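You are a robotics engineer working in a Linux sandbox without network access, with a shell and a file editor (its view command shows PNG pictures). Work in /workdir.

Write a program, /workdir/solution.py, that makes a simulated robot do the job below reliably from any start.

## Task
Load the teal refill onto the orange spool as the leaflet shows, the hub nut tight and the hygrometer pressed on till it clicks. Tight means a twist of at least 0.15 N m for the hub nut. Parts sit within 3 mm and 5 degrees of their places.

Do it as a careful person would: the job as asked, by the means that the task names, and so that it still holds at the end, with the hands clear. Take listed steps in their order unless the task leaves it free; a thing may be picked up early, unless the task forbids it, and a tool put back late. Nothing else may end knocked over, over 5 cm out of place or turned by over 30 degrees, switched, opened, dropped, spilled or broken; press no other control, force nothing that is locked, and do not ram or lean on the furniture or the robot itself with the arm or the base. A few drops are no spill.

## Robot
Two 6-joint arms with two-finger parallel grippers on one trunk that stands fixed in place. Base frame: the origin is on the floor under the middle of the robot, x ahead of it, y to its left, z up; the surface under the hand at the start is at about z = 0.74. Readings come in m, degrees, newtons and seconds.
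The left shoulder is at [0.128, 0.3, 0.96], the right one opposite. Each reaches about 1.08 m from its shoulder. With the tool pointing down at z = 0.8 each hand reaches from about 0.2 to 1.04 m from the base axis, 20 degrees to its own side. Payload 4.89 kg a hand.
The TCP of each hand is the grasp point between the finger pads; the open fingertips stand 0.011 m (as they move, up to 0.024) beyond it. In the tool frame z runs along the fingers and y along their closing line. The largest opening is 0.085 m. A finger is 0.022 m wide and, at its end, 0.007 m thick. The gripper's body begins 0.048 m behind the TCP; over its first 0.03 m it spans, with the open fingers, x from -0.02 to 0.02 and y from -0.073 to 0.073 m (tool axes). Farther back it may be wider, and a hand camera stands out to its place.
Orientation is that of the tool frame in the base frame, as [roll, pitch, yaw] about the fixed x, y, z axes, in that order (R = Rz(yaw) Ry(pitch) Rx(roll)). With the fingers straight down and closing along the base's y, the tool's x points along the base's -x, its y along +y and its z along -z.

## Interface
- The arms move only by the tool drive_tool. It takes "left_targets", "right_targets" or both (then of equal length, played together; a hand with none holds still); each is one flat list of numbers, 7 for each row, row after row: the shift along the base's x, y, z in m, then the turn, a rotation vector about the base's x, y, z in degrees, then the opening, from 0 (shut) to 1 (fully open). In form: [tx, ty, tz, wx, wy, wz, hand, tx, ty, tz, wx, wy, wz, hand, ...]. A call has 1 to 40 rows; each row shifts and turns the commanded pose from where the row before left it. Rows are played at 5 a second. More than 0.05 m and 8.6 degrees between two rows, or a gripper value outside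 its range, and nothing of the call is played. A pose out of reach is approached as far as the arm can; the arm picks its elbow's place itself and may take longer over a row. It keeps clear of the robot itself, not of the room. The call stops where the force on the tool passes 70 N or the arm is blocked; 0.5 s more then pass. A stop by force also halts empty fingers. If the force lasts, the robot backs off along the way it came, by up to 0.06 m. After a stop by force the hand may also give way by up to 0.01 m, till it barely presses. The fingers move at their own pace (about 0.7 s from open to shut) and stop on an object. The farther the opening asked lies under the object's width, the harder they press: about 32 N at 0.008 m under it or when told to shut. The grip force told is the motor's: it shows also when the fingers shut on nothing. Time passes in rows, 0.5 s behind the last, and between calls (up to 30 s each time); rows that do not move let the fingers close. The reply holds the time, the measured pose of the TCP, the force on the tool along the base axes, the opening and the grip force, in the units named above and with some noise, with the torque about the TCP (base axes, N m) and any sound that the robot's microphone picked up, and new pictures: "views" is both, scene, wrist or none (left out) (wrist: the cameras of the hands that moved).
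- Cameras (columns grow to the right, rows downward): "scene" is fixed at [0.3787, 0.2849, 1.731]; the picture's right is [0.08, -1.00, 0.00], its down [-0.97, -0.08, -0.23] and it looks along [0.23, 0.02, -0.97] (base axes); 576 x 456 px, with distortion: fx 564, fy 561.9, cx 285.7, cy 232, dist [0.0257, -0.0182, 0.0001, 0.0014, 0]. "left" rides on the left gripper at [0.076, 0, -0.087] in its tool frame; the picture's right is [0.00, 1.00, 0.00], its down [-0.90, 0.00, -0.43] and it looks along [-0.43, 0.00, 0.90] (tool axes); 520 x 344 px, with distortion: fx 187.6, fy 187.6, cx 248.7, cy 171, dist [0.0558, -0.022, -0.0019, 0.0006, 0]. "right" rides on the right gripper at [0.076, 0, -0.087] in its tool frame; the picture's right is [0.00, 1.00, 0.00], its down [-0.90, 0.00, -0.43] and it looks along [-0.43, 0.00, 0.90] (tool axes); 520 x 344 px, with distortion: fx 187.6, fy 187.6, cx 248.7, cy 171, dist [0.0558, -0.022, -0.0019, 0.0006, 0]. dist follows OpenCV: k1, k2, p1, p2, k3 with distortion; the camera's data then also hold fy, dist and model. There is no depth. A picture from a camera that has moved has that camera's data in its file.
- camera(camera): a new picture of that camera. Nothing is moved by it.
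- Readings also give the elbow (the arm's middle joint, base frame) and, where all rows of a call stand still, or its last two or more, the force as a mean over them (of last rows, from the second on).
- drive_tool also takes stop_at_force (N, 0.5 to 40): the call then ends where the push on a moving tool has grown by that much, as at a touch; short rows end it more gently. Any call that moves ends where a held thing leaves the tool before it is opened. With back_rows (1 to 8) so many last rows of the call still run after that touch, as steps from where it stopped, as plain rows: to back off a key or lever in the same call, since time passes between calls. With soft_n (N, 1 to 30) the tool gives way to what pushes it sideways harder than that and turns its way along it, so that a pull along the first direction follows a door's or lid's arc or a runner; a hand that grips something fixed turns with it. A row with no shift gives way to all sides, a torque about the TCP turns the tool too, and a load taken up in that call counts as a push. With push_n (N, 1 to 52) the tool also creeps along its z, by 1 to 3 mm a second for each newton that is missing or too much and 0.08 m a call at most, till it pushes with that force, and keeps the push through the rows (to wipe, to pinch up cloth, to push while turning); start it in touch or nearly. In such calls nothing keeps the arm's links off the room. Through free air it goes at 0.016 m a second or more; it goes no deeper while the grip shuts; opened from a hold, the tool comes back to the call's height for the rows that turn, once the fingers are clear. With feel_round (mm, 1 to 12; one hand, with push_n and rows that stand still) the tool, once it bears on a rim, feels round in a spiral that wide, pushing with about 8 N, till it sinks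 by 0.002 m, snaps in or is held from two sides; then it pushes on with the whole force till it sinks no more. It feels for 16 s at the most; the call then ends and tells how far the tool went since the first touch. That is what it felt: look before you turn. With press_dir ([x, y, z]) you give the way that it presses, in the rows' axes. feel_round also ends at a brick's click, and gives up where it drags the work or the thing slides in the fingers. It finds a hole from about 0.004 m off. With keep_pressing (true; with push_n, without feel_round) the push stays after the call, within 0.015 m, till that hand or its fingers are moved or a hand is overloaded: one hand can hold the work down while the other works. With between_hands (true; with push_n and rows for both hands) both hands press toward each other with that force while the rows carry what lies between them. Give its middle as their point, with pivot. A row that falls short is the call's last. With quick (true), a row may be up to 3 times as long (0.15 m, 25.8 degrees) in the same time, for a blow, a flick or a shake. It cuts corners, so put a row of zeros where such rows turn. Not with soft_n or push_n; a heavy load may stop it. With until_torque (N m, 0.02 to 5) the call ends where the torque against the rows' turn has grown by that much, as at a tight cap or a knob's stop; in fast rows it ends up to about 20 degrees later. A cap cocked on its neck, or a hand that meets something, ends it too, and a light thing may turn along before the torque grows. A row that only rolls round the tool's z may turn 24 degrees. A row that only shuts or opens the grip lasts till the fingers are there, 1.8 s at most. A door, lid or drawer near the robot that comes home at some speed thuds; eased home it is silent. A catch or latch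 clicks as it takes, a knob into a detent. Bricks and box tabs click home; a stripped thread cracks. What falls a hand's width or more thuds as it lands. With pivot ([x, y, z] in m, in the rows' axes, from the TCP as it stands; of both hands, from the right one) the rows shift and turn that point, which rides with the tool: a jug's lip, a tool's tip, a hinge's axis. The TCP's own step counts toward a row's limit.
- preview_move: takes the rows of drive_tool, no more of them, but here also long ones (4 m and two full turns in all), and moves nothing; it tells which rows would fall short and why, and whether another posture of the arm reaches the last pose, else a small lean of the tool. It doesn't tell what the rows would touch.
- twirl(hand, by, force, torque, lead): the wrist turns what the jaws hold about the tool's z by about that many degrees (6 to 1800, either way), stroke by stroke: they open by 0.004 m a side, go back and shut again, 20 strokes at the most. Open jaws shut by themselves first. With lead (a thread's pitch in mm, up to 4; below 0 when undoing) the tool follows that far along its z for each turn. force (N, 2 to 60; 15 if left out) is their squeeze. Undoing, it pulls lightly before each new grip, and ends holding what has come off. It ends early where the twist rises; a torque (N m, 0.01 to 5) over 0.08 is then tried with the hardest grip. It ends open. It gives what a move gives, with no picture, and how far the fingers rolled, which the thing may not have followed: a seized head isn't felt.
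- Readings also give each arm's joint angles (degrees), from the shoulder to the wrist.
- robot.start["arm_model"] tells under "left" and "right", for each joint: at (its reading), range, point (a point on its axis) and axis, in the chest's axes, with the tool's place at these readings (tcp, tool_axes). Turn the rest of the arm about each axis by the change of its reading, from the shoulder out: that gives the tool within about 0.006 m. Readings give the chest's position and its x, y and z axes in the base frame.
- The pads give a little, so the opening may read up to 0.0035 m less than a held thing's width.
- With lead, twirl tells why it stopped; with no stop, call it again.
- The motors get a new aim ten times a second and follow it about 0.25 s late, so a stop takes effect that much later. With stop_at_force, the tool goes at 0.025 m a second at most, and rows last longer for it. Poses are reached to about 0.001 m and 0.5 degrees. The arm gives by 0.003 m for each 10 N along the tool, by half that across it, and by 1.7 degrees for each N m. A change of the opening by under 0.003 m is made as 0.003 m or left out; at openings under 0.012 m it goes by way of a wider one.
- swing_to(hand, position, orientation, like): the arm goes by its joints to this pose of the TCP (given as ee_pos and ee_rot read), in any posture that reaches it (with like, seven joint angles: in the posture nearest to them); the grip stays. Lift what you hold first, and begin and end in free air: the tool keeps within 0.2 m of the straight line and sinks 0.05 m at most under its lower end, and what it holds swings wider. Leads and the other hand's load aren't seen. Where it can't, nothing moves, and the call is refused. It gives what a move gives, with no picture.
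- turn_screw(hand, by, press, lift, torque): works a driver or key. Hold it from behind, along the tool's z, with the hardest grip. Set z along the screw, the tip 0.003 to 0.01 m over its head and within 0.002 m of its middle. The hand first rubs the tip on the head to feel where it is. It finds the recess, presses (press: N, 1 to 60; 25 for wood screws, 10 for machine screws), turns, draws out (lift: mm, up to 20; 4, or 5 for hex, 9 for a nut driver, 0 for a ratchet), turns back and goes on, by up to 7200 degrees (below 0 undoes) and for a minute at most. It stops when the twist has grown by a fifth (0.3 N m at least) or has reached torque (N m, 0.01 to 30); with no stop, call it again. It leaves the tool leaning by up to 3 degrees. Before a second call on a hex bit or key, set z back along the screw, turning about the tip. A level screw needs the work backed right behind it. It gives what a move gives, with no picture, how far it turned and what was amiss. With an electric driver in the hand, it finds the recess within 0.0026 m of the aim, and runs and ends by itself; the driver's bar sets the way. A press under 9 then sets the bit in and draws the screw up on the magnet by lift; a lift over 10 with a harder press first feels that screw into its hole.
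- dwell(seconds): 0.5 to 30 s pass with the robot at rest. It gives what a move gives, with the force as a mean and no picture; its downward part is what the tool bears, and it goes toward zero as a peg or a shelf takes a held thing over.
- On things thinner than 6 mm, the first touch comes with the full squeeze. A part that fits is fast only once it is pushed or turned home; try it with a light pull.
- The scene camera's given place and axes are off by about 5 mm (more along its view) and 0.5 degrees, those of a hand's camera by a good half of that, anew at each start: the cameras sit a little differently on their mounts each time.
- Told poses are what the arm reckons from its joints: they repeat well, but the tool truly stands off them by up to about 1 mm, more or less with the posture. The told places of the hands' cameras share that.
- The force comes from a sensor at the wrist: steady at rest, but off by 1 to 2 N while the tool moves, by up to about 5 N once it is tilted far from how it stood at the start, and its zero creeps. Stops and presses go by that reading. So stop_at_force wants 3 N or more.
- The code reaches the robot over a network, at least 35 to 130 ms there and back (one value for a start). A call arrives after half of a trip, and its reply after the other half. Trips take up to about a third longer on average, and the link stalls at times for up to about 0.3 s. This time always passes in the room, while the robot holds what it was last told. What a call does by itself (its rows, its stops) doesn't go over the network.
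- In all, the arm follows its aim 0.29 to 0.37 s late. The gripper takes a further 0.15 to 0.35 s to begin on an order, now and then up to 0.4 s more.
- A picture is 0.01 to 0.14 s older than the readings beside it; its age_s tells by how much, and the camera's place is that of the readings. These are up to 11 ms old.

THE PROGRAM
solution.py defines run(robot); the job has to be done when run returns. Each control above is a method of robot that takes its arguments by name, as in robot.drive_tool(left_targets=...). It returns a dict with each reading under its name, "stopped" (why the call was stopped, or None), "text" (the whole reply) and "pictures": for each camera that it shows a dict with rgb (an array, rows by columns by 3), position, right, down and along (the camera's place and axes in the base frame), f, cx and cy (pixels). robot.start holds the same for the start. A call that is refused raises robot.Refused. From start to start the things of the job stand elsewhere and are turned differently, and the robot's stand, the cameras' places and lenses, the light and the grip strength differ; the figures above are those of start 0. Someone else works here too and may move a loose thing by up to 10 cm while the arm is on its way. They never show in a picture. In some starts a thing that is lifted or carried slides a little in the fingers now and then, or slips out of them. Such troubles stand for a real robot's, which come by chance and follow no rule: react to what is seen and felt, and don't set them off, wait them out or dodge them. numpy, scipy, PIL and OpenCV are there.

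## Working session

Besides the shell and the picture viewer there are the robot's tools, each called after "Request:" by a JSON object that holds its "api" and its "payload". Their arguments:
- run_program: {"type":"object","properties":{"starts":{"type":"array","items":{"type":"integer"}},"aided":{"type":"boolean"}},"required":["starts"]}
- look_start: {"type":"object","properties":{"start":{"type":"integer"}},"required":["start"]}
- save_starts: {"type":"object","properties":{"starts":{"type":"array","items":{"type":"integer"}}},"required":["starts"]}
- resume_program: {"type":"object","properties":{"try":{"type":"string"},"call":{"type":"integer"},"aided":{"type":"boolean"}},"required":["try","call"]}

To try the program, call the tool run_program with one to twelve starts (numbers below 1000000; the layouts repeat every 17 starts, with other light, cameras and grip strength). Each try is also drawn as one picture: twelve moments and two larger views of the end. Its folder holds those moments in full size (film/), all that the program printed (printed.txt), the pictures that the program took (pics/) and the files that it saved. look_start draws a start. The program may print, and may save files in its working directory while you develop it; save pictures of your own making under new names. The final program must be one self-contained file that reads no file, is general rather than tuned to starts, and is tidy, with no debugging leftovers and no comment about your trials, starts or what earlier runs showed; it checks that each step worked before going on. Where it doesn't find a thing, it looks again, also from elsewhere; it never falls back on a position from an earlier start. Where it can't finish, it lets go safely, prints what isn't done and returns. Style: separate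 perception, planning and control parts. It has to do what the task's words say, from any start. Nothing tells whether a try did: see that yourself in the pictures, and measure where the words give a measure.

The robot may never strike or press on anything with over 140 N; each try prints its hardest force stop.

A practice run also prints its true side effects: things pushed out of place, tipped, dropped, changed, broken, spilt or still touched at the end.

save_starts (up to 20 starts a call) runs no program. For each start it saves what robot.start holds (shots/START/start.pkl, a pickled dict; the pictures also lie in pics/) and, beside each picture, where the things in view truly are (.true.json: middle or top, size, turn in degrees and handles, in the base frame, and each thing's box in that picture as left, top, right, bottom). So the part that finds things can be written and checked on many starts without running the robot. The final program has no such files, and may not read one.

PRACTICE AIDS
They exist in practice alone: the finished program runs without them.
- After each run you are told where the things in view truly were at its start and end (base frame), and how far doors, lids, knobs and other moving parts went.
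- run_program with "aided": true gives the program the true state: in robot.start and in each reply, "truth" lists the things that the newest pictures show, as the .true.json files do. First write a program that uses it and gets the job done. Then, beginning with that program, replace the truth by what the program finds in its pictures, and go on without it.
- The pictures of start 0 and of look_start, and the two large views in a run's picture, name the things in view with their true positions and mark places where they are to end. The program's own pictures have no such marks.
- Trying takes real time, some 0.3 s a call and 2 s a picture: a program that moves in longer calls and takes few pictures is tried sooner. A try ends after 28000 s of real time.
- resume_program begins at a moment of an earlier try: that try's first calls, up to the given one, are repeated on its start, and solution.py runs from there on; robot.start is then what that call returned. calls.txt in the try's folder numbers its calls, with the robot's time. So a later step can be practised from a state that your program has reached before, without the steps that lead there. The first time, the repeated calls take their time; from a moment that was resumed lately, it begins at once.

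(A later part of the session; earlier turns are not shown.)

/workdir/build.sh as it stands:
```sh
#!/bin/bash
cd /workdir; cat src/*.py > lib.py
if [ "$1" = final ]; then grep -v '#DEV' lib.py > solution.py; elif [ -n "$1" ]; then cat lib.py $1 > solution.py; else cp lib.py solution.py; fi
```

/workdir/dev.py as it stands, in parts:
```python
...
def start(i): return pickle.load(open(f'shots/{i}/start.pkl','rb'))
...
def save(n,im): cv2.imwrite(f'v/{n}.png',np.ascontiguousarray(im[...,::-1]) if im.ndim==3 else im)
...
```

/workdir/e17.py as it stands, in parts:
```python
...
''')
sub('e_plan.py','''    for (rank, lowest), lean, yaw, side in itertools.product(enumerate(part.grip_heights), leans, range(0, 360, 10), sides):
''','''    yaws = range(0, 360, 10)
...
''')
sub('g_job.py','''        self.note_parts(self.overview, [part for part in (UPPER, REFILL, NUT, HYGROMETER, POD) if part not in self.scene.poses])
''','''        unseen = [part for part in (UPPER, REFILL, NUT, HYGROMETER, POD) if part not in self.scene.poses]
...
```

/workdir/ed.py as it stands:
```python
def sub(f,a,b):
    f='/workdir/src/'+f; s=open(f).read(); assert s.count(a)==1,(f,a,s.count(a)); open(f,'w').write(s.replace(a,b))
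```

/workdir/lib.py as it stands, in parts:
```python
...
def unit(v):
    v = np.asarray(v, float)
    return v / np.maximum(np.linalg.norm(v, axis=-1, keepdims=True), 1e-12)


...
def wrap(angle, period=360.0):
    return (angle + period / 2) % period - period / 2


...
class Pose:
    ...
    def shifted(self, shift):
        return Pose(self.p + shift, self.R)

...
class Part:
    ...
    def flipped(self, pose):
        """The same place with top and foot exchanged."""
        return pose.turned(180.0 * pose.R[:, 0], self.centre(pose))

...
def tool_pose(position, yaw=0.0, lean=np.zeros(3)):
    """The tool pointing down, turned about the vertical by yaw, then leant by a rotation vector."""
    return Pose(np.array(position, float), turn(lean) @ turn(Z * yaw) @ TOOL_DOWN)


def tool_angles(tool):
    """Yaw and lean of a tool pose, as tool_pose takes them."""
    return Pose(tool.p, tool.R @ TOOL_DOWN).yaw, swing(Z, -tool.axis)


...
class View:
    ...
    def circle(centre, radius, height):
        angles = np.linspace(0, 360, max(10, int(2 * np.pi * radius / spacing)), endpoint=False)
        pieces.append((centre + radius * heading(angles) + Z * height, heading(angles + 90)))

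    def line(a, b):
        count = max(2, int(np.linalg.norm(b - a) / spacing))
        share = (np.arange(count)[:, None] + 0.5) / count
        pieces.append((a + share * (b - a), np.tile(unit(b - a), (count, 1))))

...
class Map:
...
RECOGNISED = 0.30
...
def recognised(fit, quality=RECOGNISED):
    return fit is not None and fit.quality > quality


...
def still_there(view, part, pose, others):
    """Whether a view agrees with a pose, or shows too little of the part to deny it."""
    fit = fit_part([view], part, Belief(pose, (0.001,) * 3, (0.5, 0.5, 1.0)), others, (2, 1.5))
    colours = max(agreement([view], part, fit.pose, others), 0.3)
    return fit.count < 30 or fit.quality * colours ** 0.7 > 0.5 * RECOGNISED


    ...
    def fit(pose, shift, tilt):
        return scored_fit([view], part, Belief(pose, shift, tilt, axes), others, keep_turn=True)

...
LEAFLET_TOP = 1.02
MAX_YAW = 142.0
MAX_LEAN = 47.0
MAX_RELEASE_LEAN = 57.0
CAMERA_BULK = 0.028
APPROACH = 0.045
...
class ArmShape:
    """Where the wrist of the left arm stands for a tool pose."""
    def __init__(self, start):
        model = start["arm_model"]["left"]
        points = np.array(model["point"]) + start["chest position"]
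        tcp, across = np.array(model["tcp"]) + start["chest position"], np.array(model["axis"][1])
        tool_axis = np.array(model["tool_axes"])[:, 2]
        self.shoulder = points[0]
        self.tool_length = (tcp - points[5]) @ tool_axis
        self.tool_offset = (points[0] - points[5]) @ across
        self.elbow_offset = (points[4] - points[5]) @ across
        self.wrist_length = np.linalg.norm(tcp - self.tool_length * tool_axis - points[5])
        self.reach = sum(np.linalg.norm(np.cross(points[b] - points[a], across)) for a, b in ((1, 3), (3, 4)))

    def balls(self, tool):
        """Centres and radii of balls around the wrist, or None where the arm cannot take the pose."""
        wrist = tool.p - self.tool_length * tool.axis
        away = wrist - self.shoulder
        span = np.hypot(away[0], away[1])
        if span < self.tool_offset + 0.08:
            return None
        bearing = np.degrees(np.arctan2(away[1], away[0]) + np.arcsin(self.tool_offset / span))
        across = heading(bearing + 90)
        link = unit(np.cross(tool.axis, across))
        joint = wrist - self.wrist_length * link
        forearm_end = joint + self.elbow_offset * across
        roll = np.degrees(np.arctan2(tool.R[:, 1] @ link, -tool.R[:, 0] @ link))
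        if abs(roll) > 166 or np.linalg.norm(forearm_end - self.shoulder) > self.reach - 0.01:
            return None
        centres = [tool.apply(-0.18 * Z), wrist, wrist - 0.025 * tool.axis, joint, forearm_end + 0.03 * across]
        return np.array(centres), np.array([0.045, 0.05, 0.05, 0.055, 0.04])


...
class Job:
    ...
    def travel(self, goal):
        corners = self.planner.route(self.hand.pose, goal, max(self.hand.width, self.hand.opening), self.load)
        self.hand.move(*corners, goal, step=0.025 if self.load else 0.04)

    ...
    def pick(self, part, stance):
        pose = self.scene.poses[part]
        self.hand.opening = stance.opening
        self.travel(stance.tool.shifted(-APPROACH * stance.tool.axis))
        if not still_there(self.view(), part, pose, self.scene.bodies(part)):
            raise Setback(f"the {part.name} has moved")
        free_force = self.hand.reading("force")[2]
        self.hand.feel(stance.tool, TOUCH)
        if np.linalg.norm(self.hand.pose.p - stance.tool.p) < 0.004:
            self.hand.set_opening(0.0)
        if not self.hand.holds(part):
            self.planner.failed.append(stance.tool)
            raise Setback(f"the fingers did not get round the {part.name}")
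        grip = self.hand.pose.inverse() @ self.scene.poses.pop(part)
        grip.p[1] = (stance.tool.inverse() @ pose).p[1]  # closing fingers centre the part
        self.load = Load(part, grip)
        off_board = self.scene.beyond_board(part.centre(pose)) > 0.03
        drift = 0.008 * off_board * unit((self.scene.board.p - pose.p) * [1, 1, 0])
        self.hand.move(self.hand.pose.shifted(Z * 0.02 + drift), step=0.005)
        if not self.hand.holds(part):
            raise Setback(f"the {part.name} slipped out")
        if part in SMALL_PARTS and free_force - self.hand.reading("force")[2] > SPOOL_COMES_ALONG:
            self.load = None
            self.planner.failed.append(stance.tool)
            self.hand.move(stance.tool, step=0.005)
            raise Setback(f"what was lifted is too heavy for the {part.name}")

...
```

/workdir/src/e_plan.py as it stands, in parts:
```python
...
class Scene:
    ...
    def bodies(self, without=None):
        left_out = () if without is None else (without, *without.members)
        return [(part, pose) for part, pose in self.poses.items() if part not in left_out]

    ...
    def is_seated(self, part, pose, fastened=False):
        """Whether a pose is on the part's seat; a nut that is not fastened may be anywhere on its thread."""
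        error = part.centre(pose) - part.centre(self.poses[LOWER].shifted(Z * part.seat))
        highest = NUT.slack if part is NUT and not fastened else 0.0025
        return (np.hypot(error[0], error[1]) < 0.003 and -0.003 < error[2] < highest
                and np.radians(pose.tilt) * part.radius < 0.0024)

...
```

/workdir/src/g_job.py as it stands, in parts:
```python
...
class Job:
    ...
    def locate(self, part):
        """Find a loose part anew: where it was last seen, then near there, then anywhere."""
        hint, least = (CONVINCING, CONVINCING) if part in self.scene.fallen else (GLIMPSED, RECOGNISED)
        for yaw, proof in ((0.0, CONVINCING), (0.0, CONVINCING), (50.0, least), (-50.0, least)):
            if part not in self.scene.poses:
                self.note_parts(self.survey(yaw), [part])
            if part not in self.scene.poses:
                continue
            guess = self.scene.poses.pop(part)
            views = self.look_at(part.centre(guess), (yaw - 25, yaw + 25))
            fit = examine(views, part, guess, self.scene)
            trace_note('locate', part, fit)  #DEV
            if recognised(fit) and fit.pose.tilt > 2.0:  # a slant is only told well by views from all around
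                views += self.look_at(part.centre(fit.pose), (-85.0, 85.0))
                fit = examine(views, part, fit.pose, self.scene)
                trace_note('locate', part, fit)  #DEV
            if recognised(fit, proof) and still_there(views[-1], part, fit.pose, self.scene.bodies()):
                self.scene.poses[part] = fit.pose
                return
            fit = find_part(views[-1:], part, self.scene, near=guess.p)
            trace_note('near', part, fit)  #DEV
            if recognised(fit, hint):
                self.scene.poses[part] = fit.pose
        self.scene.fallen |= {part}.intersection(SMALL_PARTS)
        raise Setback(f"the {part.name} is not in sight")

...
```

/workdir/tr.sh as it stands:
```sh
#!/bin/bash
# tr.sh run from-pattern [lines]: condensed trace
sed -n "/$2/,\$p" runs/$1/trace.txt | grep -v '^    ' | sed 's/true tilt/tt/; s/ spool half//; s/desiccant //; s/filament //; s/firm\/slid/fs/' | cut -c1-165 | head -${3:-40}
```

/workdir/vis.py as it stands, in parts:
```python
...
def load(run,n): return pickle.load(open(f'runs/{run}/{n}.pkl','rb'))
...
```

```bash
cd /workdir && cat > t40.py <<'EOF'
from lib import *
import pickle, collections
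out, model, chest = pickle.load(open('runs/027_start62/prev.pkl','rb'))
arm=ArmShape({'arm_model':model,'chest position':chest}); print(chest, model['left']['point'], model['left']['range'])
print(collections.Counter(re.sub(r'[-\d.]+','#',o[3])[:110] for o in out).most_common(8))
rows=[]
for p,yaw,lean,text in out:
    t=tool_pose(p,yaw,lean); c,_=arm.balls(t)
    w=c[1]-arm.shoulder; f=c[4]-arm.shoulder; j=c[3]-arm.shoulder
    rows.append((text!='every row is in reach', np.hypot(*w[:2]), w[2], np.hypot(*j[:2]), j[2], np.linalg.norm(j), np.degrees(np.arctan2(w[1],w[0])), *(np.round(lean,0)[:2]), yaw))
rows=np.array(rows,float); bad=rows[:,0]>0
print(bad.sum())
im=np.full((500,1500,3),255,np.uint8)
for k,(a,b,ra,rb) in enumerate([(1,2,(0.2,0.36),(-0.1,0.26)),(3,4,(0.08,0.36),(-0.1,0.36)),(6,5,(-90,60),(0.1,0.45))]):
    for r in rows:
        cv2.circle(im,(int(500*k+490*(r[a]-ra[0])/(ra[1]-ra[0])),int(495-490*(r[b]-rb[0])/(rb[1]-rb[0]))),3,(0,0,255) if r[0] else (0,160,0),-1)
    cv2.line(im,(500*k,0),(500*k,500),(0,0,0))
cv2.imwrite('v/x.png',im)
np.save('prev_rows.npy',rows)
EOF
python3 t40.py
```

```text
[0.0, 0.0, 0.9601] [[0.06, 0.42, 0.0], [0.1443, 0.3107, 0.0], [0.1443, 0.3107, 0.0], [-0.0703, 0.3106, 0.3895], [0.24, 0.55, 0.3817], [0.3176, 0.4495, 0.3817], [0.3968, 0.5106, 0.2818]] [[-170.0, 170.0], [-95.0, 112.0], [0.0, 0.0], [2.0, 164.0], [-66.0, 273.0], [-170.0, 170.0], [-175.0, 175.0]]
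[('every row is in reach', 580), ("left hand would fall short: row # (row #: the arm would meet the robot's body; short by # m and # degrees; no ", 52), ("left hand would fall short: row #, # (row #: the arm would meet the robot's body; short by # m and # degrees; ", 31), ("left hand would fall short: row #, #, #, # (row #: the arm would meet the robot's body; short by # m and # deg", 12), ("left hand would fall short: row #, #, # (row #: the arm would meet the robot's body; short by # m and # degree", 11), ('left hand would fall short: row #, # (row #: joint # at its end (# is at the shoulder); short by # m and # deg', 3), ("left hand would fall short: row #, #, #, #, #, # (row #: the arm would meet the robot's body; short by # m and", 3), ("left hand would fall short: row #, #, #, #, # (row #: the arm would meet the robot's body; short by # m and # ", 2)]
120
```

View /workdir/v/x.png

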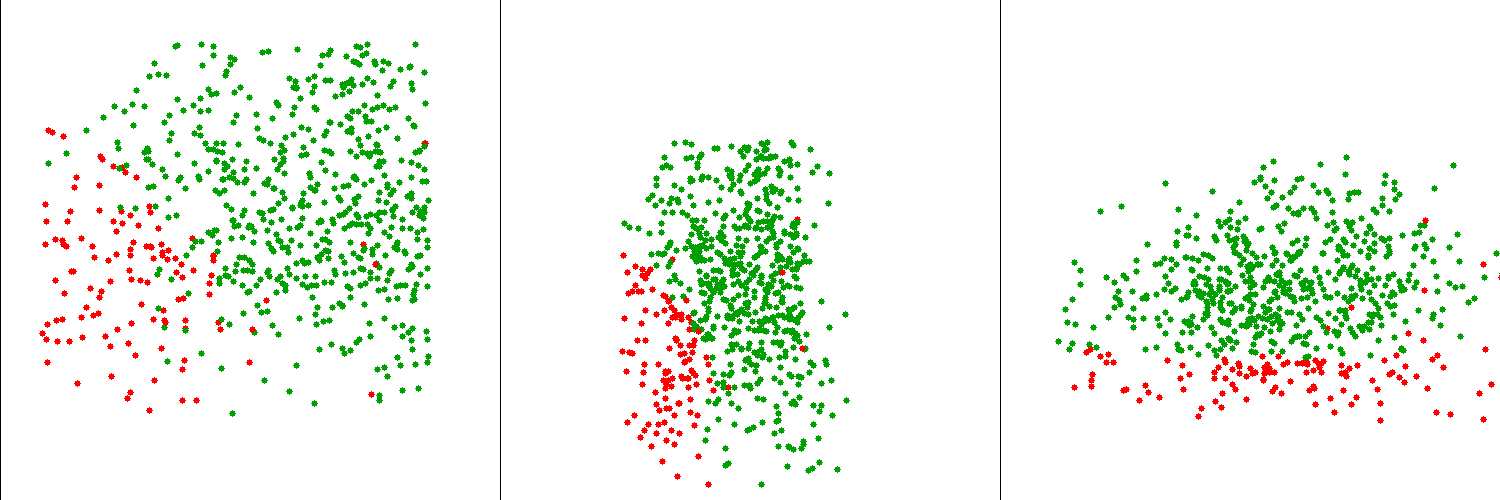

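```bash
cd /workdir && cat >> t40.py <<'EOF'
res=[]
for p,yaw,lean,text in out:
    t=tool_pose(p,yaw,lean); c,_=arm.balls(t)
    across=unit(c[4]-c[3]); fe=c[3]+arm.elbow_offset*across
    res.append((np.linalg.norm(fe-arm.shoulder), np.linalg.norm(c[3]-arm.shoulder), text!='every row is in reach', text[26:140], np.round(p,2), round(yaw), np.round(lean[:2])))
for k in (0,1):
    d=np.array([r[k] for r in res]); b=np.array([r[2] for r in res])
    for th in np.arange(0.12,0.24,0.01): print(k, round(th,3),'missed',(b&(d>=th)).sum(),'false',(~b&(d<th)).sum())
for r in res:
    if r[2] and r[1]>0.205: print(round(r[0],3),round(r[1],3),r[3:])
EOF
python3 t40.py | tail -n +4; python3 - <<'EOF'
import pickle,glob
for f in sorted(glob.glob('/workdir/shots/*/start.pkl'))[:20]:
    s=pickle.load(open(f,'rb')); print(f.split('/')[-2], s['arm_model']['left']['point'][0], end='; ')
EOF
```

```text
0 0.12 missed 82 false 0
0 0.13 missed 64 false 0
0 0.14 missed 36 false 0
0 0.15 missed 12 false 5
0 0.16 missed 8 false 35
0 0.17 missed 6 false 63
0 0.18 missed 5 false 107
0 0.19 missed 5 false 162
0 0.2 missed 4 false 208
0 0.21 missed 3 false 278
0 0.22 missed 2 false 346
0 0.23 missed 1 false 390
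1 0.12 missed 120 false 0
1 0.13 missed 120 false 0
1 0.14 missed 120 false 0
1 0.15 missed 120 false 0
1 0.16 missed 114 false 0
1 0.17 missed 103 false 0
1 0.18 missed 82 false 0
1 0.19 missed 51 false 0
1 0.2 missed 14 false 4
1 0.21 missed 8 false 39
1 0.22 missed 5 false 76
1 0.23 missed 5 false 147
0.169 0.216 (": row 13 (row 13: the arm would meet the robot's body; short by 0.007 m and 2.0 degrees; no clear posture reaches ", array([0.34, 0.44, 0.84]), 65, array([-30., -18.]))
0.163 0.211 (': row 22, 23 (row 22: joint 6 at its end (1 is at the shoulder); short by 0.017 m and 7.0 degrees; another posture', array([0.45, 0.62, 0.83]), -135, array([  5., -43.]))
0.192 0.234 (": row 18, 19 (row 18: the arm would meet the robot's body; short by 0.006 m and 2.0 degrees; no clear posture reac", array([0.46, 0.6 , 0.78]), 96, array([ 30., -46.]))
0.264 0.296 (': row 16, 17 (row 16: joint 6 at its end (1 is at the shoulder); short by 0.021 m and 7.0 degrees; another posture', array([0.32, 0.64, 0.88]), -134, array([0., 0.]))
0.173 0.219 (": row 12 (row 12: the arm would meet the robot's body; short by 0.012 m and 1.0 degrees; no clear posture reaches ", array([0.32, 0.65, 0.77]), 7, array([49.,  0.]))
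0.207 0.246 (': row 16, 17 (row 16: joint 6 at its end (1 is at the shoulder); short by 0.02 m and 6.0 degrees; another posture ', array([0.3 , 0.63, 0.8 ]), -133, array([ 0., -0.]))
0.229 0.265 (': row 18, 19, 20, 21 (row 18: joint 6 at its end (1 is at the shoulder); short by 0.007 m and 2.0 degrees; another', array([0.36, 0.6 , 0.85]), -122, array([-25., -32.]))
0.218 0.255 (': row 18, 19, 20 (row 18: joint 6 at its end (1 is at the shoulder); short by 0.016 m and 5.0 degrees; another pos', array([0.37, 0.59, 0.8 ]), -103, array([-32., -47.]))
0 [0.06, 0.42, 0.0]; 1 [0.06, 0.42, 0.0]; 10 [0.06, 0.42, 0.0]; 11 [0.06, 0.42, 0.0]; 12 [0.06, 0.42, 0.0]; 13 [0.06, 0.42, 0.0]; 14 [0.06, 0.42, 0.0]; 15 [0.06, 0.42, 0.0]; 16 [0.06, 0.42, 0.0]; 2 [0.06, 0.42, 0.0]; 3 [0.06, 0.42, 0.0]; 4 [0.06, 0.42, 0.0]; 5 [0.06, 0.42, 0.0]; 6 [0.06, 0.42, 0.0]; 7 [0.06, 0.42, 0.0]; 8 [0.06, 0.42, 0.0]; 9 [0.06, 0.42, 0.0]; 
```

```bash
cd /workdir && cat > e18.py <<'EOF'
from ed import sub
sub('e_plan.py','''        roll = np.degrees(np.arctan2(tool.R[:, 1] @ link, -tool.R[:, 0] @ link))
        if abs(roll) > 166 or np.linalg.norm(forearm_end - self.shoulder) > self.reach - 0.01:
            return None
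''','''        roll = bearing - tool_angles(tool)[0]
        roll += wrap(np.degrees(np.arctan2(tool.R[:, 1] @ link, -tool.R[:, 0] @ link)) - roll)
        if (abs(roll) > MAX_ROLL or np.linalg.norm(joint - self.shoulder) < FOLDED
                or np.linalg.norm(forearm_end - self.shoulder) > self.reach - 0.01):
            return None
''')
sub('e_plan.py','''MAX_YAW = 142.0
''','''MAX_YAW = 142.0
MAX_ROLL = 166.0
FOLDED = 0.207  # any nearer to the shoulder, the wrist meets the robot's body
''')
sub('g_job.py','''        self.travel(stance.tool.shifted(-APPROACH * stance.tool.axis))
        if not still_there''','''        try:
            self.travel(stance.tool.shifted(-APPROACH * stance.tool.axis))
        except Setback:
            self.planner.failed.append(stance.tool)
            raise
        if not still_there''')
EOF
python3 e18.py && ./build.sh inject2.py && cat > t41.py <<'EOF'
from lib import *
import pickle
out, model, chest = pickle.load(open('runs/027_start62/prev.pkl','rb'))
arm=ArmShape({'arm_model':model,'chest position':chest})
r=np.array([(arm.balls(tool_pose(p,yaw,lean)) is None, text!='every row is in reach') for p,yaw,lean,text in out])
print('missed',(~r[:,0]&r[:,1]).sum(),'false',(r[:,0]&~r[:,1]).sum())
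for p,yaw,lean in (((0.462,0.428,0.81),0,(0,-45,0)),((0.4942,0.428,0.778),0,(0,-45,0)),((0.486,0.374,0.778),0,(0,-45,0)),((0.4938,0.38,0.807),0,(0,-45,0)),((0.52,0.43,0.81),0,(0,-45,0)),((0.52,0.43,0.88),0,(0,-45,0))):
    print(p, arm.balls(tool_pose(p,yaw,np.array(lean,float))) is None)
EOF
python3 t41.py
```

```text
missed 3 false 27
(0.462, 0.428, 0.81) True
(0.4942, 0.428, 0.778) False
(0.486, 0.374, 0.778) False
(0.4938, 0.38, 0.807) False
(0.52, 0.43, 0.81) False
(0.52, 0.43, 0.88) False
```

```bash
cd /workdir && python3 -c "
from ed import sub
sub('e_plan.py','FOLDED = 0.207 ','FOLDED = 0.222 ')" && ./build.sh inject2.py && python3 t41.py
```

```text
missed 1 false 92
(0.462, 0.428, 0.81) True
(0.4942, 0.428, 0.778) True
(0.486, 0.374, 0.778) True
(0.4938, 0.38, 0.807) True
(0.52, 0.43, 0.81) False
(0.52, 0.43, 0.88) False
```

Request:
{"api": "run_program", "payload": {"starts": [62,54,52,65,56,63], "aided": true}}

```text
start 62: the program ran to its end; ended at 590 s after 235 calls; force stops 0; side effects: none; picture: runs/028_start62/film.png
truly, at the start (base frame, m): lower spool half middle [0.495, 0.263, 0.784], turned -2.0 degrees; filament refill middle [0.494, 0.48, 0.769], turned 7.0 degrees; upper spool half middle [0.677, 0.532, 0.759], turned -90.0 degrees; desiccant pod middle [0.73, 0.299, 0.791], turned -120.0 degrees; hub nut middle [0.675, 0.398, 0.755], turned -90.0 degrees; hygrometer middle [0.673, 0.332, 0.757], turned 83.0 degrees; axis driver middle [0.52, 0.074, 0.766], turned 90.0 degrees; extruder driver middle [0.52, 0.13, 0.766], turned -90.0 degrees; extruder driver middle [0.578, 0.074, 0.766], turned -90.0 degrees; axis driver middle [0.578, 0.13, 0.766], turned 90.0 degrees; control board middle [0.526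, -0.102, 0.776], turned -90.0 degrees; axis driver middle [0.636, 0.074, 0.766], turned -90.0 degrees; axis driver middle [0.636, 0.13, 0.766], turned -90.0 degrees; electronics board middle [0.568, -0.102, 0.749], turned -90.0 degrees; spool board middle [0.603, 0.42, 0.744], turned -90.0 degrees
truly, at the end (base frame, m): lower spool half middle [0.526, 0.287, 0.784], turned -4.0 degrees; filament refill middle [0.527, 0.287, 0.773], turned 13.0 degrees; upper spool half middle [0.527, 0.287, 0.798], turned 175.0 degrees; desiccant pod middle [0.526, 0.286, 0.795], turned -142.0 degrees; hub nut middle [0.526, 0.287, 0.815], turned 146.0 degrees; hygrometer middle [0.526, 0.286, 0.839], turned 86.0 degrees; spool board middle [0.603, 0.42, 0.744], turned -90.0 degrees; computer module middle [0.51, -0.274, 0.765], turned -90.0 degrees; extruder driver middle [0.52, 0.13, 0.766], turned -90.0 degrees; axis driver middle [0.578, 0.13, 0.766], turned 90.0 degrees; radio module middle [0.51, -0.348, 0.763], turned -90.0 degrees; blade fuse middle [0.57, -0.252, 0.761], turned -90.0 degrees; axis driver middle [0.636, 0.13, 0.766], turned -90.0 degrees; blade fuse middle [0.57, -0.307, 0.761], turned -90.0 degrees; axis driver middle [0.52, 0.074, 0.766], turned 90.0 degrees; extruder driver middle [0.578, 0.074, 0.766], turned -90.0 degrees
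DROP hub nut ([0.53, 0.478, 0.755], 0)
mount the hub nut: inj
DROP desiccant pod ([0.557, 0.45, 0.764], 90)
mount the desiccant pod: inj
mount the hygrometer: slid
DROP hygrometer ([0.55, 0.458, 0.769], 90)
mount the hygrometer: inj
The spool is loaded.

start 54: the program ran to its end; ended at 625 s after 251 calls; force stops 0; side effects: none; picture: runs/028_start54/film.png
truly, at the start (base frame, m): lower spool half middle [0.425, 0.219, 0.784], turned -2.0 degrees; filament refill middle [0.432, 0.417, 0.769], turned -109.0 degrees; upper spool half middle [0.631, 0.49, 0.759], turned 55.0 degrees; desiccant pod middle [0.656, 0.174, 0.791], turned 2.0 degrees; hub nut middle [0.626, 0.335, 0.755], turned -95.0 degrees; hygrometer middle [0.602, 0.263, 0.757], turned 107.0 degrees; extruder driver middle [0.578, 0.024, 0.766], turned -90.0 degrees; axis driver middle [0.52, 0.024, 0.766], turned 90.0 degrees; axis driver middle [0.578, 0.08, 0.766], turned 90.0 degrees; extruder driver middle [0.52, 0.08, 0.766], turned -90.0 degrees; axis driver middle [0.636, 0.024, 0.766], turned -90.0 degrees; axis driver middle [0.636, 0.08, 0.766], turned -90.0 degrees; spool board middle [0.557, 0.363, 0.744], turned -95.0 degrees; control board middle [0.526, -0.152, 0.776], turned -90.0 degrees; electronics board middle [0.568, -0.152, 0.749], turned -90.0 degrees; fan bridge middle [0.65, -0.152, 0.755], turned -90.0 degrees
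truly, at the end (base frame, m): lower spool half middle [0.461, 0.233, 0.784], turned -7.0 degrees; filament refill middle [0.461, 0.233, 0.773], turned -115.0 degrees; upper spool half middle [0.46, 0.233, 0.798], turned -6.0 degrees; desiccant pod middle [0.461, 0.233, 0.795], turned 26.0 degrees; hub nut middle [0.461, 0.233, 0.815], turned 100.0 degrees; hygrometer middle [0.461, 0.233, 0.839], turned 152.0 degrees; spool board middle [0.557, 0.363, 0.744], turned -95.0 degrees; computer module middle [0.51, -0.324, 0.765], turned -90.0 degrees; extruder driver middle [0.52, 0.08, 0.766], turned -90.0 degrees; axis driver middle [0.578, 0.08, 0.766], turned 90.0 degrees; blade fuse middle [0.57, -0.302, 0.761], turned -90.0 degrees; control board middle [0.526, -0.152, 0.776], turned -90.0 degrees; radio module middle [0.51, -0.398, 0.763], turned -90.0 degrees; blade fuse middle [0.57, -0.357, 0.761], turned -90.0 degrees; axis driver middle [0.52, 0.024, 0.766], turned 90.0 degrees; axis driver middle [0.636, 0.08, 0.766], turned -90.0 degrees
mount the hub nut: slid
DROP hub nut ([0.489, 0.425, 0.755], 0)
mount the hub nut: inj
DROP desiccant pod ([0.514, 0.391, 0.764], 90)
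mount the desiccant pod: inj
DROP hygrometer ([0.527, 0.381, 0.757], 180)
mount the hygrometer: inj
The spool is loaded.

start 52: the program ran to its end; ended at 753 s after 289 calls; force stops 0; side effects: none; picture: runs/028_start52/film.png
truly, at the start (base frame, m): lower spool half middle [0.482, 0.237, 0.784], turned -91.0 degrees; filament refill middle [0.423, 0.419, 0.769], turned -103.0 degrees; upper spool half middle [0.625, 0.472, 0.759], turned -91.0 degrees; desiccant pod middle [0.682, 0.266, 0.791], turned -97.0 degrees; hub nut middle [0.621, 0.338, 0.755], turned -91.0 degrees; hygrometer middle [0.629, 0.175, 0.757], turned -105.0 degrees; axis driver middle [0.57, 0.024, 0.766], turned 90.0 degrees; extruder driver middle [0.57, 0.08, 0.766], turned -90.0 degrees; extruder driver middle [0.628, 0.024, 0.766], turned -90.0 degrees; axis driver middle [0.628, 0.08, 0.766], turned 90.0 degrees; axis driver middle [0.686, 0.024, 0.766], turned -90.0 degrees; axis driver middle [0.686, 0.08, 0.766], turned -90.0 degrees; control board middle [0.576, -0.152, 0.776], turned -90.0 degrees; electronics board middle [0.618, -0.152, 0.749], turned -90.0 degrees; spool board middle [0.549, 0.361, 0.744], turned -91.0 degrees; fan bridge middle [0.7, -0.152, 0.755], turned -90.0 degrees
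truly, at the end (base frame, m): lower spool half middle [0.489, 0.24, 0.784], turned -91.0 degrees; filament refill middle [0.488, 0.24, 0.773], turned -110.0 degrees; upper spool half middle [0.489, 0.24, 0.798], turned -164.0 degrees; desiccant pod middle [0.488, 0.24, 0.795], turned -132.0 degrees; hub nut middle [0.489, 0.24, 0.815], turned 116.0 degrees; hygrometer middle [0.488, 0.24, 0.839], turned 130.0 degrees; spool board middle [0.55, 0.361, 0.744], turned -91.0 degrees; extruder driver middle [0.57, 0.08, 0.766], turned -90.0 degrees; computer module middle [0.56, -0.324, 0.765], turned -90.0 degrees; axis driver middle [0.628, 0.08, 0.766], turned 90.0 degrees; control board middle [0.576, -0.152, 0.776], turned -90.0 degrees; radio module middle [0.56, -0.398, 0.763], turned -90.0 degrees; axis driver middle [0.57, 0.024, 0.766], turned 90.0 degrees; blade fuse middle [0.62, -0.302, 0.761], turned -90.0 degrees; blade fuse middle [0.62, -0.357, 0.761], turned -90.0 degrees; axis driver middle [0.686, 0.08, 0.766], turned -90.0 degrees
mount the hub nut: slid
DROP hub nut ([0.481, 0.415, 0.755], 0)
mount the hub nut: inj
DROP desiccant pod ([0.524, 0.388, 0.764], 90)
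mount the desiccant pod: inj
DROP hygrometer ([0.511, 0.38, 0.757], 180)
mount the hygrometer: inj
The spool is loaded.

start 65: the program ran to its end; ended at 991 s after 389 calls; force stops 0; side effects: none; picture: runs/028_start65/film.png
truly, at the start (base frame, m): lower spool half middle [0.407, 0.354, 0.783], turned 25.0 degrees; filament refill middle [0.453, 0.585, 0.769], turned -115.0 degrees; upper spool half middle [0.648, 0.577, 0.759], turned -90.0 degrees; desiccant pod middle [0.716, 0.275, 0.791], turned -71.0 degrees; hub nut middle [0.564, 0.414, 0.755], turned 56.0 degrees; hygrometer middle [0.57, 0.281, 0.757], turned 144.0 degrees; axis driver middle [0.57, 0.124, 0.766], turned 90.0 degrees; extruder driver middle [0.57, 0.18, 0.766], turned -90.0 degrees; control board middle [0.576, -0.052, 0.776], turned -90.0 degrees; extruder driver middle [0.628, 0.124, 0.766], turned -90.0 degrees; axis driver middle [0.628, 0.18, 0.766], turned 90.0 degrees; electronics board middle [0.618, -0.052, 0.749], turned -90.0 degrees; spool board middle [0.574, 0.464, 0.744], turned -90.0 degrees; axis driver middle [0.686, 0.124, 0.766], turned -90.0 degrees; axis driver middle [0.686, 0.18, 0.766], turned -90.0 degrees; fan bridge middle [0.7, -0.052, 0.755], turned -90.0 degrees
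truly, at the end (base frame, m): lower spool half middle [0.473, 0.334, 0.784], turned 23.0 degrees; filament refill middle [0.473, 0.334, 0.773], turned -105.0 degrees; upper spool half middle [0.474, 0.334, 0.798], turned -158.0 degrees; desiccant pod middle [0.474, 0.333, 0.795], turned -39.0 degrees; hub nut middle [0.473, 0.334, 0.815], turned -59.0 degrees; hygrometer middle [0.474, 0.333, 0.839], turned 158.0 degrees; spool board middle [0.575, 0.465, 0.744], turned -90.0 degrees; extruder driver middle [0.57, 0.18, 0.766], turned -90.0 degrees; computer module middle [0.56, -0.224, 0.765], turned -90.0 degrees; radio module middle [0.56, -0.298, 0.763], turned -90.0 degrees; axis driver middle [0.628, 0.18, 0.766], turned 90.0 degrees; axis driver middle [0.57, 0.124, 0.766], turned 90.0 degrees; blade fuse middle [0.62, -0.257, 0.761], turned -90.0 degrees; blade fuse middle [0.62, -0.202, 0.761], turned -90.0 degrees; blower middle [0.578, -0.397, 0.764], turned -90.0 degrees; axis driver middle [0.686, 0.18, 0.766], turned -90.0 degrees
mount the hub nut: slid
DROP hub nut ([0.561, 0.453, 0.755], 180)
mount the hub nut: inj
mount the hub nut: the hub nut does not take the thread this way up
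DROP desiccant pod ([0.536, 0.488, 0.764], 90)
mount the desiccant pod: inj
DROP hygrometer ([0.496, 0.537, 0.757], 0)
mount the hygrometer: inj
DROP hygrometer ([0.544, 0.473, 0.757], 180)
mount the hygrometer: inj
The spool is loaded.

start 56: the program ran to its end; ended at 1138 s after 422 calls; force stops 0; side effects: none; picture: runs/028_start56/film.png
truly, at the start (base frame, m): lower spool half middle [0.526, 0.295, 0.784], turned -90.0 degrees; filament refill middle [0.455, 0.467, 0.769], turned 48.0 degrees; upper spool half middle [0.665, 0.533, 0.759], turned -90.0 degrees; desiccant pod middle [0.682, 0.29, 0.791], turned -175.0 degrees; hub nut middle [0.705, 0.376, 0.755], turned -78.0 degrees; hygrometer middle [0.594, 0.419, 0.757], turned -178.0 degrees; extruder driver middle [0.578, 0.074, 0.766], turned -90.0 degrees; axis driver middle [0.52, 0.074, 0.766], turned 90.0 degrees; axis driver middle [0.636, 0.074, 0.766], turned -90.0 degrees; axis driver middle [0.578, 0.13, 0.766], turned 90.0 degrees; extruder driver middle [0.52, 0.13, 0.766], turned -90.0 degrees; axis driver middle [0.636, 0.13, 0.766], turned -90.0 degrees; control board middle [0.526, -0.102, 0.776], turned -90.0 degrees; electronics board middle [0.568, -0.102, 0.749], turned -90.0 degrees; fan bridge middle [0.65, -0.102, 0.755], turned -90.0 degrees; control board leaflet middle [0.802, -0.102, 0.873], turned -90.0 degrees
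truly, at the end (base frame, m): lower spool half middle [0.53, 0.281, 0.784], turned -101.0 degrees; filament refill middle [0.53, 0.281, 0.773], turned 41.0 degrees; upper spool half middle [0.531, 0.282, 0.798], turned -174.0 degrees; desiccant pod middle [0.53, 0.281, 0.795], turned -169.0 degrees; hub nut middle [0.53, 0.281, 0.815], turned 105.0 degrees; hygrometer middle [0.53, 0.281, 0.839], turned -114.0 degrees; spool board middle [0.592, 0.42, 0.744], turned -90.0 degrees; computer module middle [0.51, -0.274, 0.765], turned -90.0 degrees; extruder driver middle [0.52, 0.13, 0.766], turned -90.0 degrees; axis driver middle [0.578, 0.13, 0.766], turned 90.0 degrees; radio module middle [0.51, -0.348, 0.763], turned -90.0 degrees; blade fuse middle [0.57, -0.252, 0.761], turned -90.0 degrees; blade fuse middle [0.57, -0.307, 0.761], turned -90.0 degrees; axis driver middle [0.636, 0.13, 0.766], turned -90.0 degrees; axis driver middle [0.52, 0.074, 0.766], turned 90.0 degrees; control board middle [0.526, -0.102, 0.776], turned -90.0 degrees
mount the filament refill: stopped in row 4 (left hand): the held thing left the tool; the commanded pose is now the measured one
mount the hub nut: slid
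DROP hub nut ([0.545, 0.423, 0.755], 180)
mount the hub nut: inj
mount the hub nut: the fingers did not close on the hub nut
mount the hub nut: the hub nut does not take the thread this way up
DROP desiccant pod ([0.517, 0.453, 0.764], 90)
mount the desiccant pod: inj
mount the desiccant pod: stopped in row 5 (left hand): the held thing left the tool; the commanded pose is now the measured one
mount the desiccant pod: stopped in row 7 (left hand): the held thing left the tool; the commanded pose is now the measured one
DROP hygrometer ([0.564, 0.425, 0.757], 180)
mount the hygrometer: inj
The spool is loaded.

start 63: the program ran to its end; ended at 3807 s after 1010 calls; force stops 0; side effects: none; picture: runs/028_start63/film.png
truly, at the start (base frame, m): lower spool half middle [0.671, 0.223, 0.784], turned -4.0 degrees; filament refill middle [0.659, 0.409, 0.769], turned -93.0 degrees; upper spool half middle [0.829, 0.482, 0.759], turned -90.0 degrees; desiccant pod middle [0.886, 0.192, 0.791], turned -14.0 degrees; hub nut middle [0.827, 0.348, 0.755], turned -90.0 degrees; hygrometer middle [0.861, 0.274, 0.757], turned 37.0 degrees; axis driver middle [0.67, 0.024, 0.766], turned 90.0 degrees; extruder driver middle [0.67, 0.08, 0.766], turned -90.0 degrees; extruder driver middle [0.728, 0.024, 0.766], turned -90.0 degrees; control board middle [0.676, -0.152, 0.776], turned -90.0 degrees; axis driver middle [0.728, 0.08, 0.766], turned 90.0 degrees; electronics board middle [0.718, -0.152, 0.749], turned -90.0 degrees; axis driver middle [0.786, 0.024, 0.766], turned -90.0 degrees; axis driver middle [0.786, 0.08, 0.766], turned -90.0 degrees; fan bridge middle [0.8, -0.152, 0.755], turned -90.0 degrees; spool board middle [0.755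, 0.369, 0.744], turned -90.0 degrees
truly, at the end (base frame, m): lower spool half middle [0.685, 0.22, 0.784], turned -21.0 degrees; filament refill middle [0.685, 0.221, 0.773], turned -131.0 degrees; upper spool half middle [0.685, 0.221, 0.798], turned -169.0 degrees; desiccant pod middle [0.888, 0.192, 0.791], turned -14.0 degrees; hub nut middle [0.685, 0.22, 0.815], turned -151.0 degrees; hygrometer middle [0.862, 0.274, 0.757], turned 38.0 degrees; spool board middle [0.757, 0.37, 0.744], turned -90.0 degrees; extruder driver middle [0.67, 0.08, 0.766], turned -90.0 degrees; axis driver middle [0.728, 0.08, 0.766], turned 90.0 degrees; axis driver middle [0.786, 0.08, 0.766], turned -90.0 degrees; axis driver middle [0.67, 0.024, 0.766], turned 90.0 degrees; extruder driver middle [0.728, 0.024, 0.766], turned -90.0 degrees; axis driver middle [0.786, 0.024, 0.766], turned -90.0 degrees; computer module middle [0.66, -0.324, 0.765], turned -90.0 degrees; spool leaflet middle [1.022, 0.37, 0.873], turned -90.0 degrees; radio module middle [0.66, -0.398, 0.763], turned -90.0 degrees
mount the filament refill: stopped in row 7 (left hand): the held thing left the tool; the commanded pose is now the measured one
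DROP hub nut ([0.734, 0.361, 0.755], 180)
mount the hub nut: inj
mount the hub nut: the hub nut does not take the thread this way up
mount the hub nut: the hub nut is not in sight
mount the hub nut: the hub nut does not take the thread this way up
mount the hub nut: the hub nut is not in sight
mount the hub nut: the hub nut is not in sight
mount the hub nut: the hub nut is not in sight
mount the hub nut: the hub nut is not in sight
mount the hub nut: the hub nut is not in sight
mount the hub nut: the hub nut is not in sight
mount the hub nut: the hub nut does not take the thread this way up
mount the hub nut: the hub nut is not in sight
mount the hub nut: the hub nut is not in sight
mount the hub nut: the hub nut does not take the thread this way up
mount the hub nut: the hub nut is not in sight
mount the hub nut: the hub nut does not take the thread this way up
mount the hub nut: the hub nut is not in sight
mount the hub nut: the hub nut is not in sight
mount the hub nut: the hub nut is not in sight
mount the hub nut: the hub nut does not take the thread this way up
could not mount the hub nut
Not done: hub nut, desiccant pod, hygrometer
```

```bash
cd /workdir; ./tr.sh 028_start63 'DROP hub' 60
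```

```text
DROP hub nut ([0.734, 0.361, 0.755], 180)
[30] locate hub nut q0.08 n188 c[0.7199 0.3808 0.7766] tilt 90.0 yaw -26 | ERR [-14.1  19.8  21.6] tt 180 yaw -146.0
[30] near hub nut q0.75 n129 c[0.7343 0.3612 0.7549] tilt 0.0 yaw 0 | ERR [ 0.3  0.2 -0.1] tt 180 yaw -146.0
[32] locate hub nut q0.72 n268 c[0.7342 0.3611 0.7549] tilt 0.0 yaw 0 | ERR [ 0.2  0.1 -0.1] tt 180 yaw -146.0
grasp [0.7342 0.3611 0.7713] y0 l0 o0.079 c0.00
[34] held hub nut q0.67 n165 c[0.6313 0.1909 0.8652] tilt 0.1 yaw 131 vs exp [-1.5  0.2 -0. ] 0.1 fs 0.67/0.68 | ERR [-1.7  0.9  0.2] tt 180 yaw -15.0
[34] spool lower q0.60 n263 c[0.6681 0.2236 0.7845] tilt 0.0 yaw -4 | ERR [-1.9  0.6  0.5] tt 0 yaw -4.0
release [0.6692 0.2238 0.8309] y131 l0 o0.075 c0.00
[35] held hub nut q0.53 n157 c[0.668  0.2231 0.8341] tilt 0.1 yaw 131 vs exp [-0.4  0.2 -0.1] 0.2 fs 0.53/0.57 | ERR [-2.   0.1  0.1] tt 180 yaw -15.0
[35] spool lower q0.57 n512 c[0.6682 0.2234 0.7845] tilt 0.0 yaw -4 | ERR [-1.8  0.4  0.5] tt 0 yaw -4.0
release [0.6697 0.2235 0.831 ] y131 l0 o0.075 c0.00
lower -0.1 
stroke -5 True T0.12 z -0.1 0.0 
stroke -9 False T0.11 z -0.2 0.0 
stroke -135 False T0.07 z -0.1 0.0 
stroke -270 False T0.06 z -0.4 0.0 
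stroke -270 False T0.07 z -0.3 0.0 
stroke -135 False T0.07 z 0.0 0.0 
stroke -12 True T0.12 z 0.0 0.0 
stroke -9 False T0.11 z 0.2 0.2 
stroke -135 False T0.06 z 0.2 0.2 
stroke -270 False T0.04 z -0.1 0.0 
stroke -270 False T0.06 z -0.3 0.0 
stroke -128 True T0.12 z 0.2 0.2 
[37] locate hub nut q0.42 n216 c[0.6692 0.2238 0.8149] tilt 180.0 yaw -22 | ERR [ 0.2  0.8 -0.1] tt 180 yaw 137.0
[39] locate hub nut q0.41 n433 c[0.6691 0.2237 0.8149] tilt 180.0 yaw -52 | ERR [ 0.1  0.7 -0.1] tt 180 yaw 137.0
[39] near hub nut q0.49 n75 c[0.6689 0.2247 0.8124] tilt 4.2 yaw -0 | ERR [-0.1  1.7 -2.6] tt 180 yaw 137.0
[41] locate hub nut q0.41 n219 c[0.6694 0.2238 0.8149] tilt 0.0 yaw -0 | ERR [ 0.4  0.8 -0.1] tt 180 yaw 137.0
[41] near hub nut q0.47 n100 c[0.6698 0.2235 0.8133] tilt 7.2 yaw -87 | ERR [ 0.8  0.5 -1.7] tt 180 yaw 137.0
[43] locate hub nut q0.39 n216 c[0.6691 0.2242 0.8148] tilt 0.0 yaw -0 | ERR [ 0.1  1.2 -0.2] tt 180 yaw 137.0
[43] near hub nut q0.52 n72 c[0.6689 0.2248 0.8123] tilt 4.1 yaw 0 | ERR [-0.1  1.8 -2.7] tt 180 yaw 137.0
[45] locate hub nut q0.41 n225 c[0.6694 0.2232 0.8149] tilt 0.0 yaw 0 | ERR [ 0.4  0.2 -0.1] tt 180 yaw 137.0
[45] near hub nut q0.52 n80 c[0.6695 0.2221 0.812 ] tilt 5.6 yaw 1 | ERR [ 0.5 -0.9 -3. ] tt 180 yaw 137.0
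[47] seated hub nut q0.43 n248 c[0.6698 0.2239 0.8147] tilt 0.1 yaw -4 vs exp [ 1.  -0.  -0.2] 0.1 | ERR [ 0.8  0.9 -0.3] tt 180 yaw 137.0
stroke -270 False T0.05 z -0.6 0.0 
stroke -135 False T0.07 z -0.2 0.0 
stroke -19 True T0.12 z -0.2 0.0 
stroke -9 False T0.13 z -0.3 0.0 
stroke -9 False T0.10 z -0.1 0.0 
stroke -13 True T0.12 z 0.1 0.1 
stroke -9 False T0.15 z 0.0 0.0 
stroke -9 False T0.13 z 0.0 0.0 
stroke -9 False T0.13 z -0.1 0.0 
stroke -9 False T0.10 z -0.1 0.0 
stroke -85 True T0.12 z 0.1 0.1 
stroke -9 False T0.13 z 0.0 0.0 
[49] locate hub nut q0.42 n205 c[0.6717 0.2218 0.8149] tilt 180.0 yaw 73 | ERR [-0.3 -0.2 -0.1] tt 180 yaw -87.0
[51] locate hub nut q0.42 n423 c[0.6717 0.2218 0.8149] tilt 180.0 yaw 169 | ERR [-0.3 -0.2 -0.1] tt 180 yaw -87.0
[51] near hub nut q0.50 n98 c[0.6715 0.2231 0.812 ] tilt 3.0 yaw -0 | ERR [-0.5  1.1 -3. ] tt 180 yaw -87.0
[53] locate hub nut q0.38 n219 c[0.6721 0.2218 0.8149] tilt 0.0 yaw -0 | ERR [ 0.1 -0.2 -0.1] tt 180 yaw -87.0
[53] near hub nut q0.35 n118 c[0.672  0.2215 0.8149] tilt 0.0 yaw 0 | ERR [ 0.  -0.5 -0.1] tt 180 yaw -87.0
[57] note hub nut q0.32 n125 c[0.7432 0.5629 0.7708] tilt 51.3 yaw -32 | ERR [ 71.2 340.9 -44.2] tt 180 yaw -87.0
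[59] locate hub nut q0.38 n67 c[0.7441 0.5592 0.7712] tilt 44.9 yaw -29 | ERR [ 72.1 337.2 -43.8] tt 180 yaw -87.0
[61] locate hub nut q0.40 n116 c[0.7459 0.55   0.7785] tilt 43.2 yaw -30 | ERR [ 73.9 328.  -36.5] tt 180 yaw -87.0
[61] near hub nut q0.32 n39 c[0.6016 0.5099 0.7766] tilt 90.0 yaw -104 | ERR [-70.4 287.9 -38.4] tt 180 yaw -87.0
[65] note hub nut q0.38 n63 c[0.7723 0.5686 0.7725] tilt 63.1 yaw -2 | ERR [100.3 346.6 -42.5] tt 180 yaw -87.0
[67] locate hub nut q0.37 n63 c[0.7747 0.5637 0.7731] tilt 54.6 yaw 3 | ERR [102.7 341.7 -41.9] tt 180 yaw -87.0
[69] locate hub nut q0.29 n121 c[0.7752 0.5637 0.7729] tilt 54.3 yaw 2 | ERR [103.2 341.7 -42.1] tt 180 yaw -87.0
[69] near hub nut q0.48 n64 c[0.6942 0.5442 0.7825] tilt 40.8 yaw -2 | ERR [ 22.2 322.2 -32.5] tt 180 yaw -87.0
[71] locate hub nut q0.39 n101 c[0.6956 0.5645 0.7737] tilt 56.7 yaw 40 | ERR [ 23.6 342.5 -41.3] tt 180 yaw -87.0
```

```bash
cd /workdir && cat > e19.py <<'EOF'
from ed import sub
sub('g_job.py','''            if recognised(fit, proof) and still_there(views[-1], part, fit.pose, self.scene.bodies()):
''','''            if any(self.scene.is_seated(part, pose) for pose in (fit.pose, part.flipped(fit.pose))):
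                proof = RECOGNISED
            if recognised(fit, proof) and still_there(views[-1], part, fit.pose, self.scene.bodies()):
''')
EOF
python3 e19.py; grep -n "def is_seated" -A7 src/e_plan.py; grep -h '^\[.*seated' runs/025_*/trace.txt runs/022_*/trace.txt runs/019_*/trace.txt | awk '{for(i=1;i<=NF;i++) if($i ~ /^q0/) print $3, $i}' | sort | awk '{a[$1]=a[$1]" "substr($2,2)} END{for(k in a){n=split(a[k],v," "); print k, n, v[1], v[2], v[3], v[4], v[int(n/2)], v[n]}}'; grep -h '^\[.*locate' runs/025_*/trace.txt runs/022_*/trace.txt runs/019_*/trace.txt | awk '{for(i=1;i<=NF;i++) if($i ~ /^q0/) print $3, $i}' | sort | awk '{a[$1]=a[$1]" "substr($2,2)} END{for(k in a){print k, substr(a[k],1,110)}}'
```

```text
101:    def is_seated(self, part, pose, fastened=False):
102-        """Whether a pose is on the part's seat; a nut that is not fastened may be anywhere on its thread."""
103-        error = part.centre(pose) - part.centre(self.poses[LOWER].shifted(Z * part.seat))
104-        highest = NUT.slack if part is NUT and not fastened else 0.0025
105-        return (np.hypot(error[0], error[1]) < 0.003 and -0.003 < error[2] < highest
106-                and np.radians(pose.tilt) * part.radius < 0.0024)
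107-
108-    def free_places(self, part, near, reach):
filament 32 0.51 0.56 0.56 0.56 0.62 0.70
desiccant 32 0.47 0.48 0.51 0.53 0.60 0.71
upper 32 0.54 0.59 0.62 0.67 0.76 0.82
hub 32 0.43 0.48 0.49 0.50 0.53 0.56
hygrometer 32 0.68 0.70 0.70 0.71 0.79 0.85
filament  0.00 0.00 0.49 0.54 0.54 0.55 0.55 0.55 0.55 0.56 0.57 0.57 0.57 0.58 0.58 0.58 0.58 0.59 0.59 0.59 0.59 0.59
desiccant  0.00 0.26 0.27 0.29 0.31 0.33 0.48 0.49 0.50 0.51 0.55 0.55 0.57 0.58 0.59 0.61 0.62 0.62 0.62 0.63 0.63 0.64
upper  0.01 0.01 0.03 0.04 0.07 0.54 0.57 0.59 0.59 0.60 0.61 0.62 0.62 0.62 0.64 0.64 0.64 0.64 0.65 0.65 0.65 0.65
hub  0.00 0.65 0.69 0.69 0.69 0.70 0.70 0.71 0.72 0.72 0.72 0.72 0.72 0.72 0.73 0.73 0.74 0.74 0.74 0.74 0.75 0.75
hygrometer  0.00 0.71 0.76 0.77 0.77 0.79 0.79 0.79 0.80 0.81 0.81 0.81 0.81 0.81 0.82 0.82 0.82 0.83 0.83 0.83 0.83 0.83
```

```bash
cd /workdir && for r in runs/025_* runs/022_* runs/019_*; do l=$(grep -E '^\[.*(locate|near|note) desiccant' $r/trace.txt | awk '{printf "%s:%s(t%s) ", $2,$5,$(NF-2)}'); echo "${r#runs/} $l"; done | awk 'NF>3'
```

```text
025_start102 note:q0.62(t90.0) locate:q0.76(t90.0) locate:q0.72(t90.0) locate:q0.85(t90.0) locate:q0.80(t90.0) 
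025_start110 note:q0.80(t89.6) locate:q0.85(t90.0) locate:q0.71(t90.0) locate:q0.87(t90.0) locate:q0.84(t90.0) 
025_start119 note:q0.63(t90.0) locate:q0.79(t90.0) locate:q0.79(t90.0) locate:q0.89(t90.0) locate:q0.86(t90.0) 
025_start127 note:q0.74(t88.0) locate:q0.87(t86.6) locate:q0.80(t87.0) locate:q0.89(t90.0) locate:q0.87(t90.0) locate:q0.91(t90.0) locate:q0.87(t90.0) 
025_start82 note:q0.25(t0.0) locate:q0.63(t9.2) locate:q0.26(t0.0) near:q0.23(t0.0) locate:q0.29(t0.0) near:q0.37(t0.0) locate:q0.33(t0.0) 
025_start83 note:q0.42(t0.0) locate:q0.59(t0.0) locate:q0.00(t0.0) near:q0.71(t90.0) locate:q0.76(t90.0) locate:q0.73(t90.0) locate:q0.82(t90.0) locate:q0.77(t90.0) 
025_start85 note:q0.58(t90.0) locate:q0.81(t90.0) locate:q0.69(t90.0) locate:q0.31(t90.0) locate:q0.27(t90.0) near:q0.76(t90.0) locate:q0.82(t90.0) locate:q0.78(t90.0) locate:q0.88(t90.0) locate:q0.82(t90.0) 
025_start93 note:q0.71(t90.0) locate:q0.85(t90.0) locate:q0.72(t90.0) locate:q0.87(t90.0) locate:q0.83(t90.0) locate:q0.85(t90.0) locate:q0.83(t90.0) 
022_start71 note:q0.58(t0.0) locate:q0.70(t0.0) locate:q0.66(t0.0) 
022_start76 note:q0.74(t89.4) locate:q0.78(t90.0) locate:q0.75(t86.7) locate:q0.89(t90.0) locate:q0.86(t90.0) locate:q0.88(t90.0) locate:q0.83(t90.0) 
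019_start59 note:q0.70(t90.0) locate:q0.87(t90.0) locate:q0.84(t90.0) 
019_start68 note:q0.65(t90.0) locate:q0.81(t90.0) locate:q0.86(t90.0) 
```

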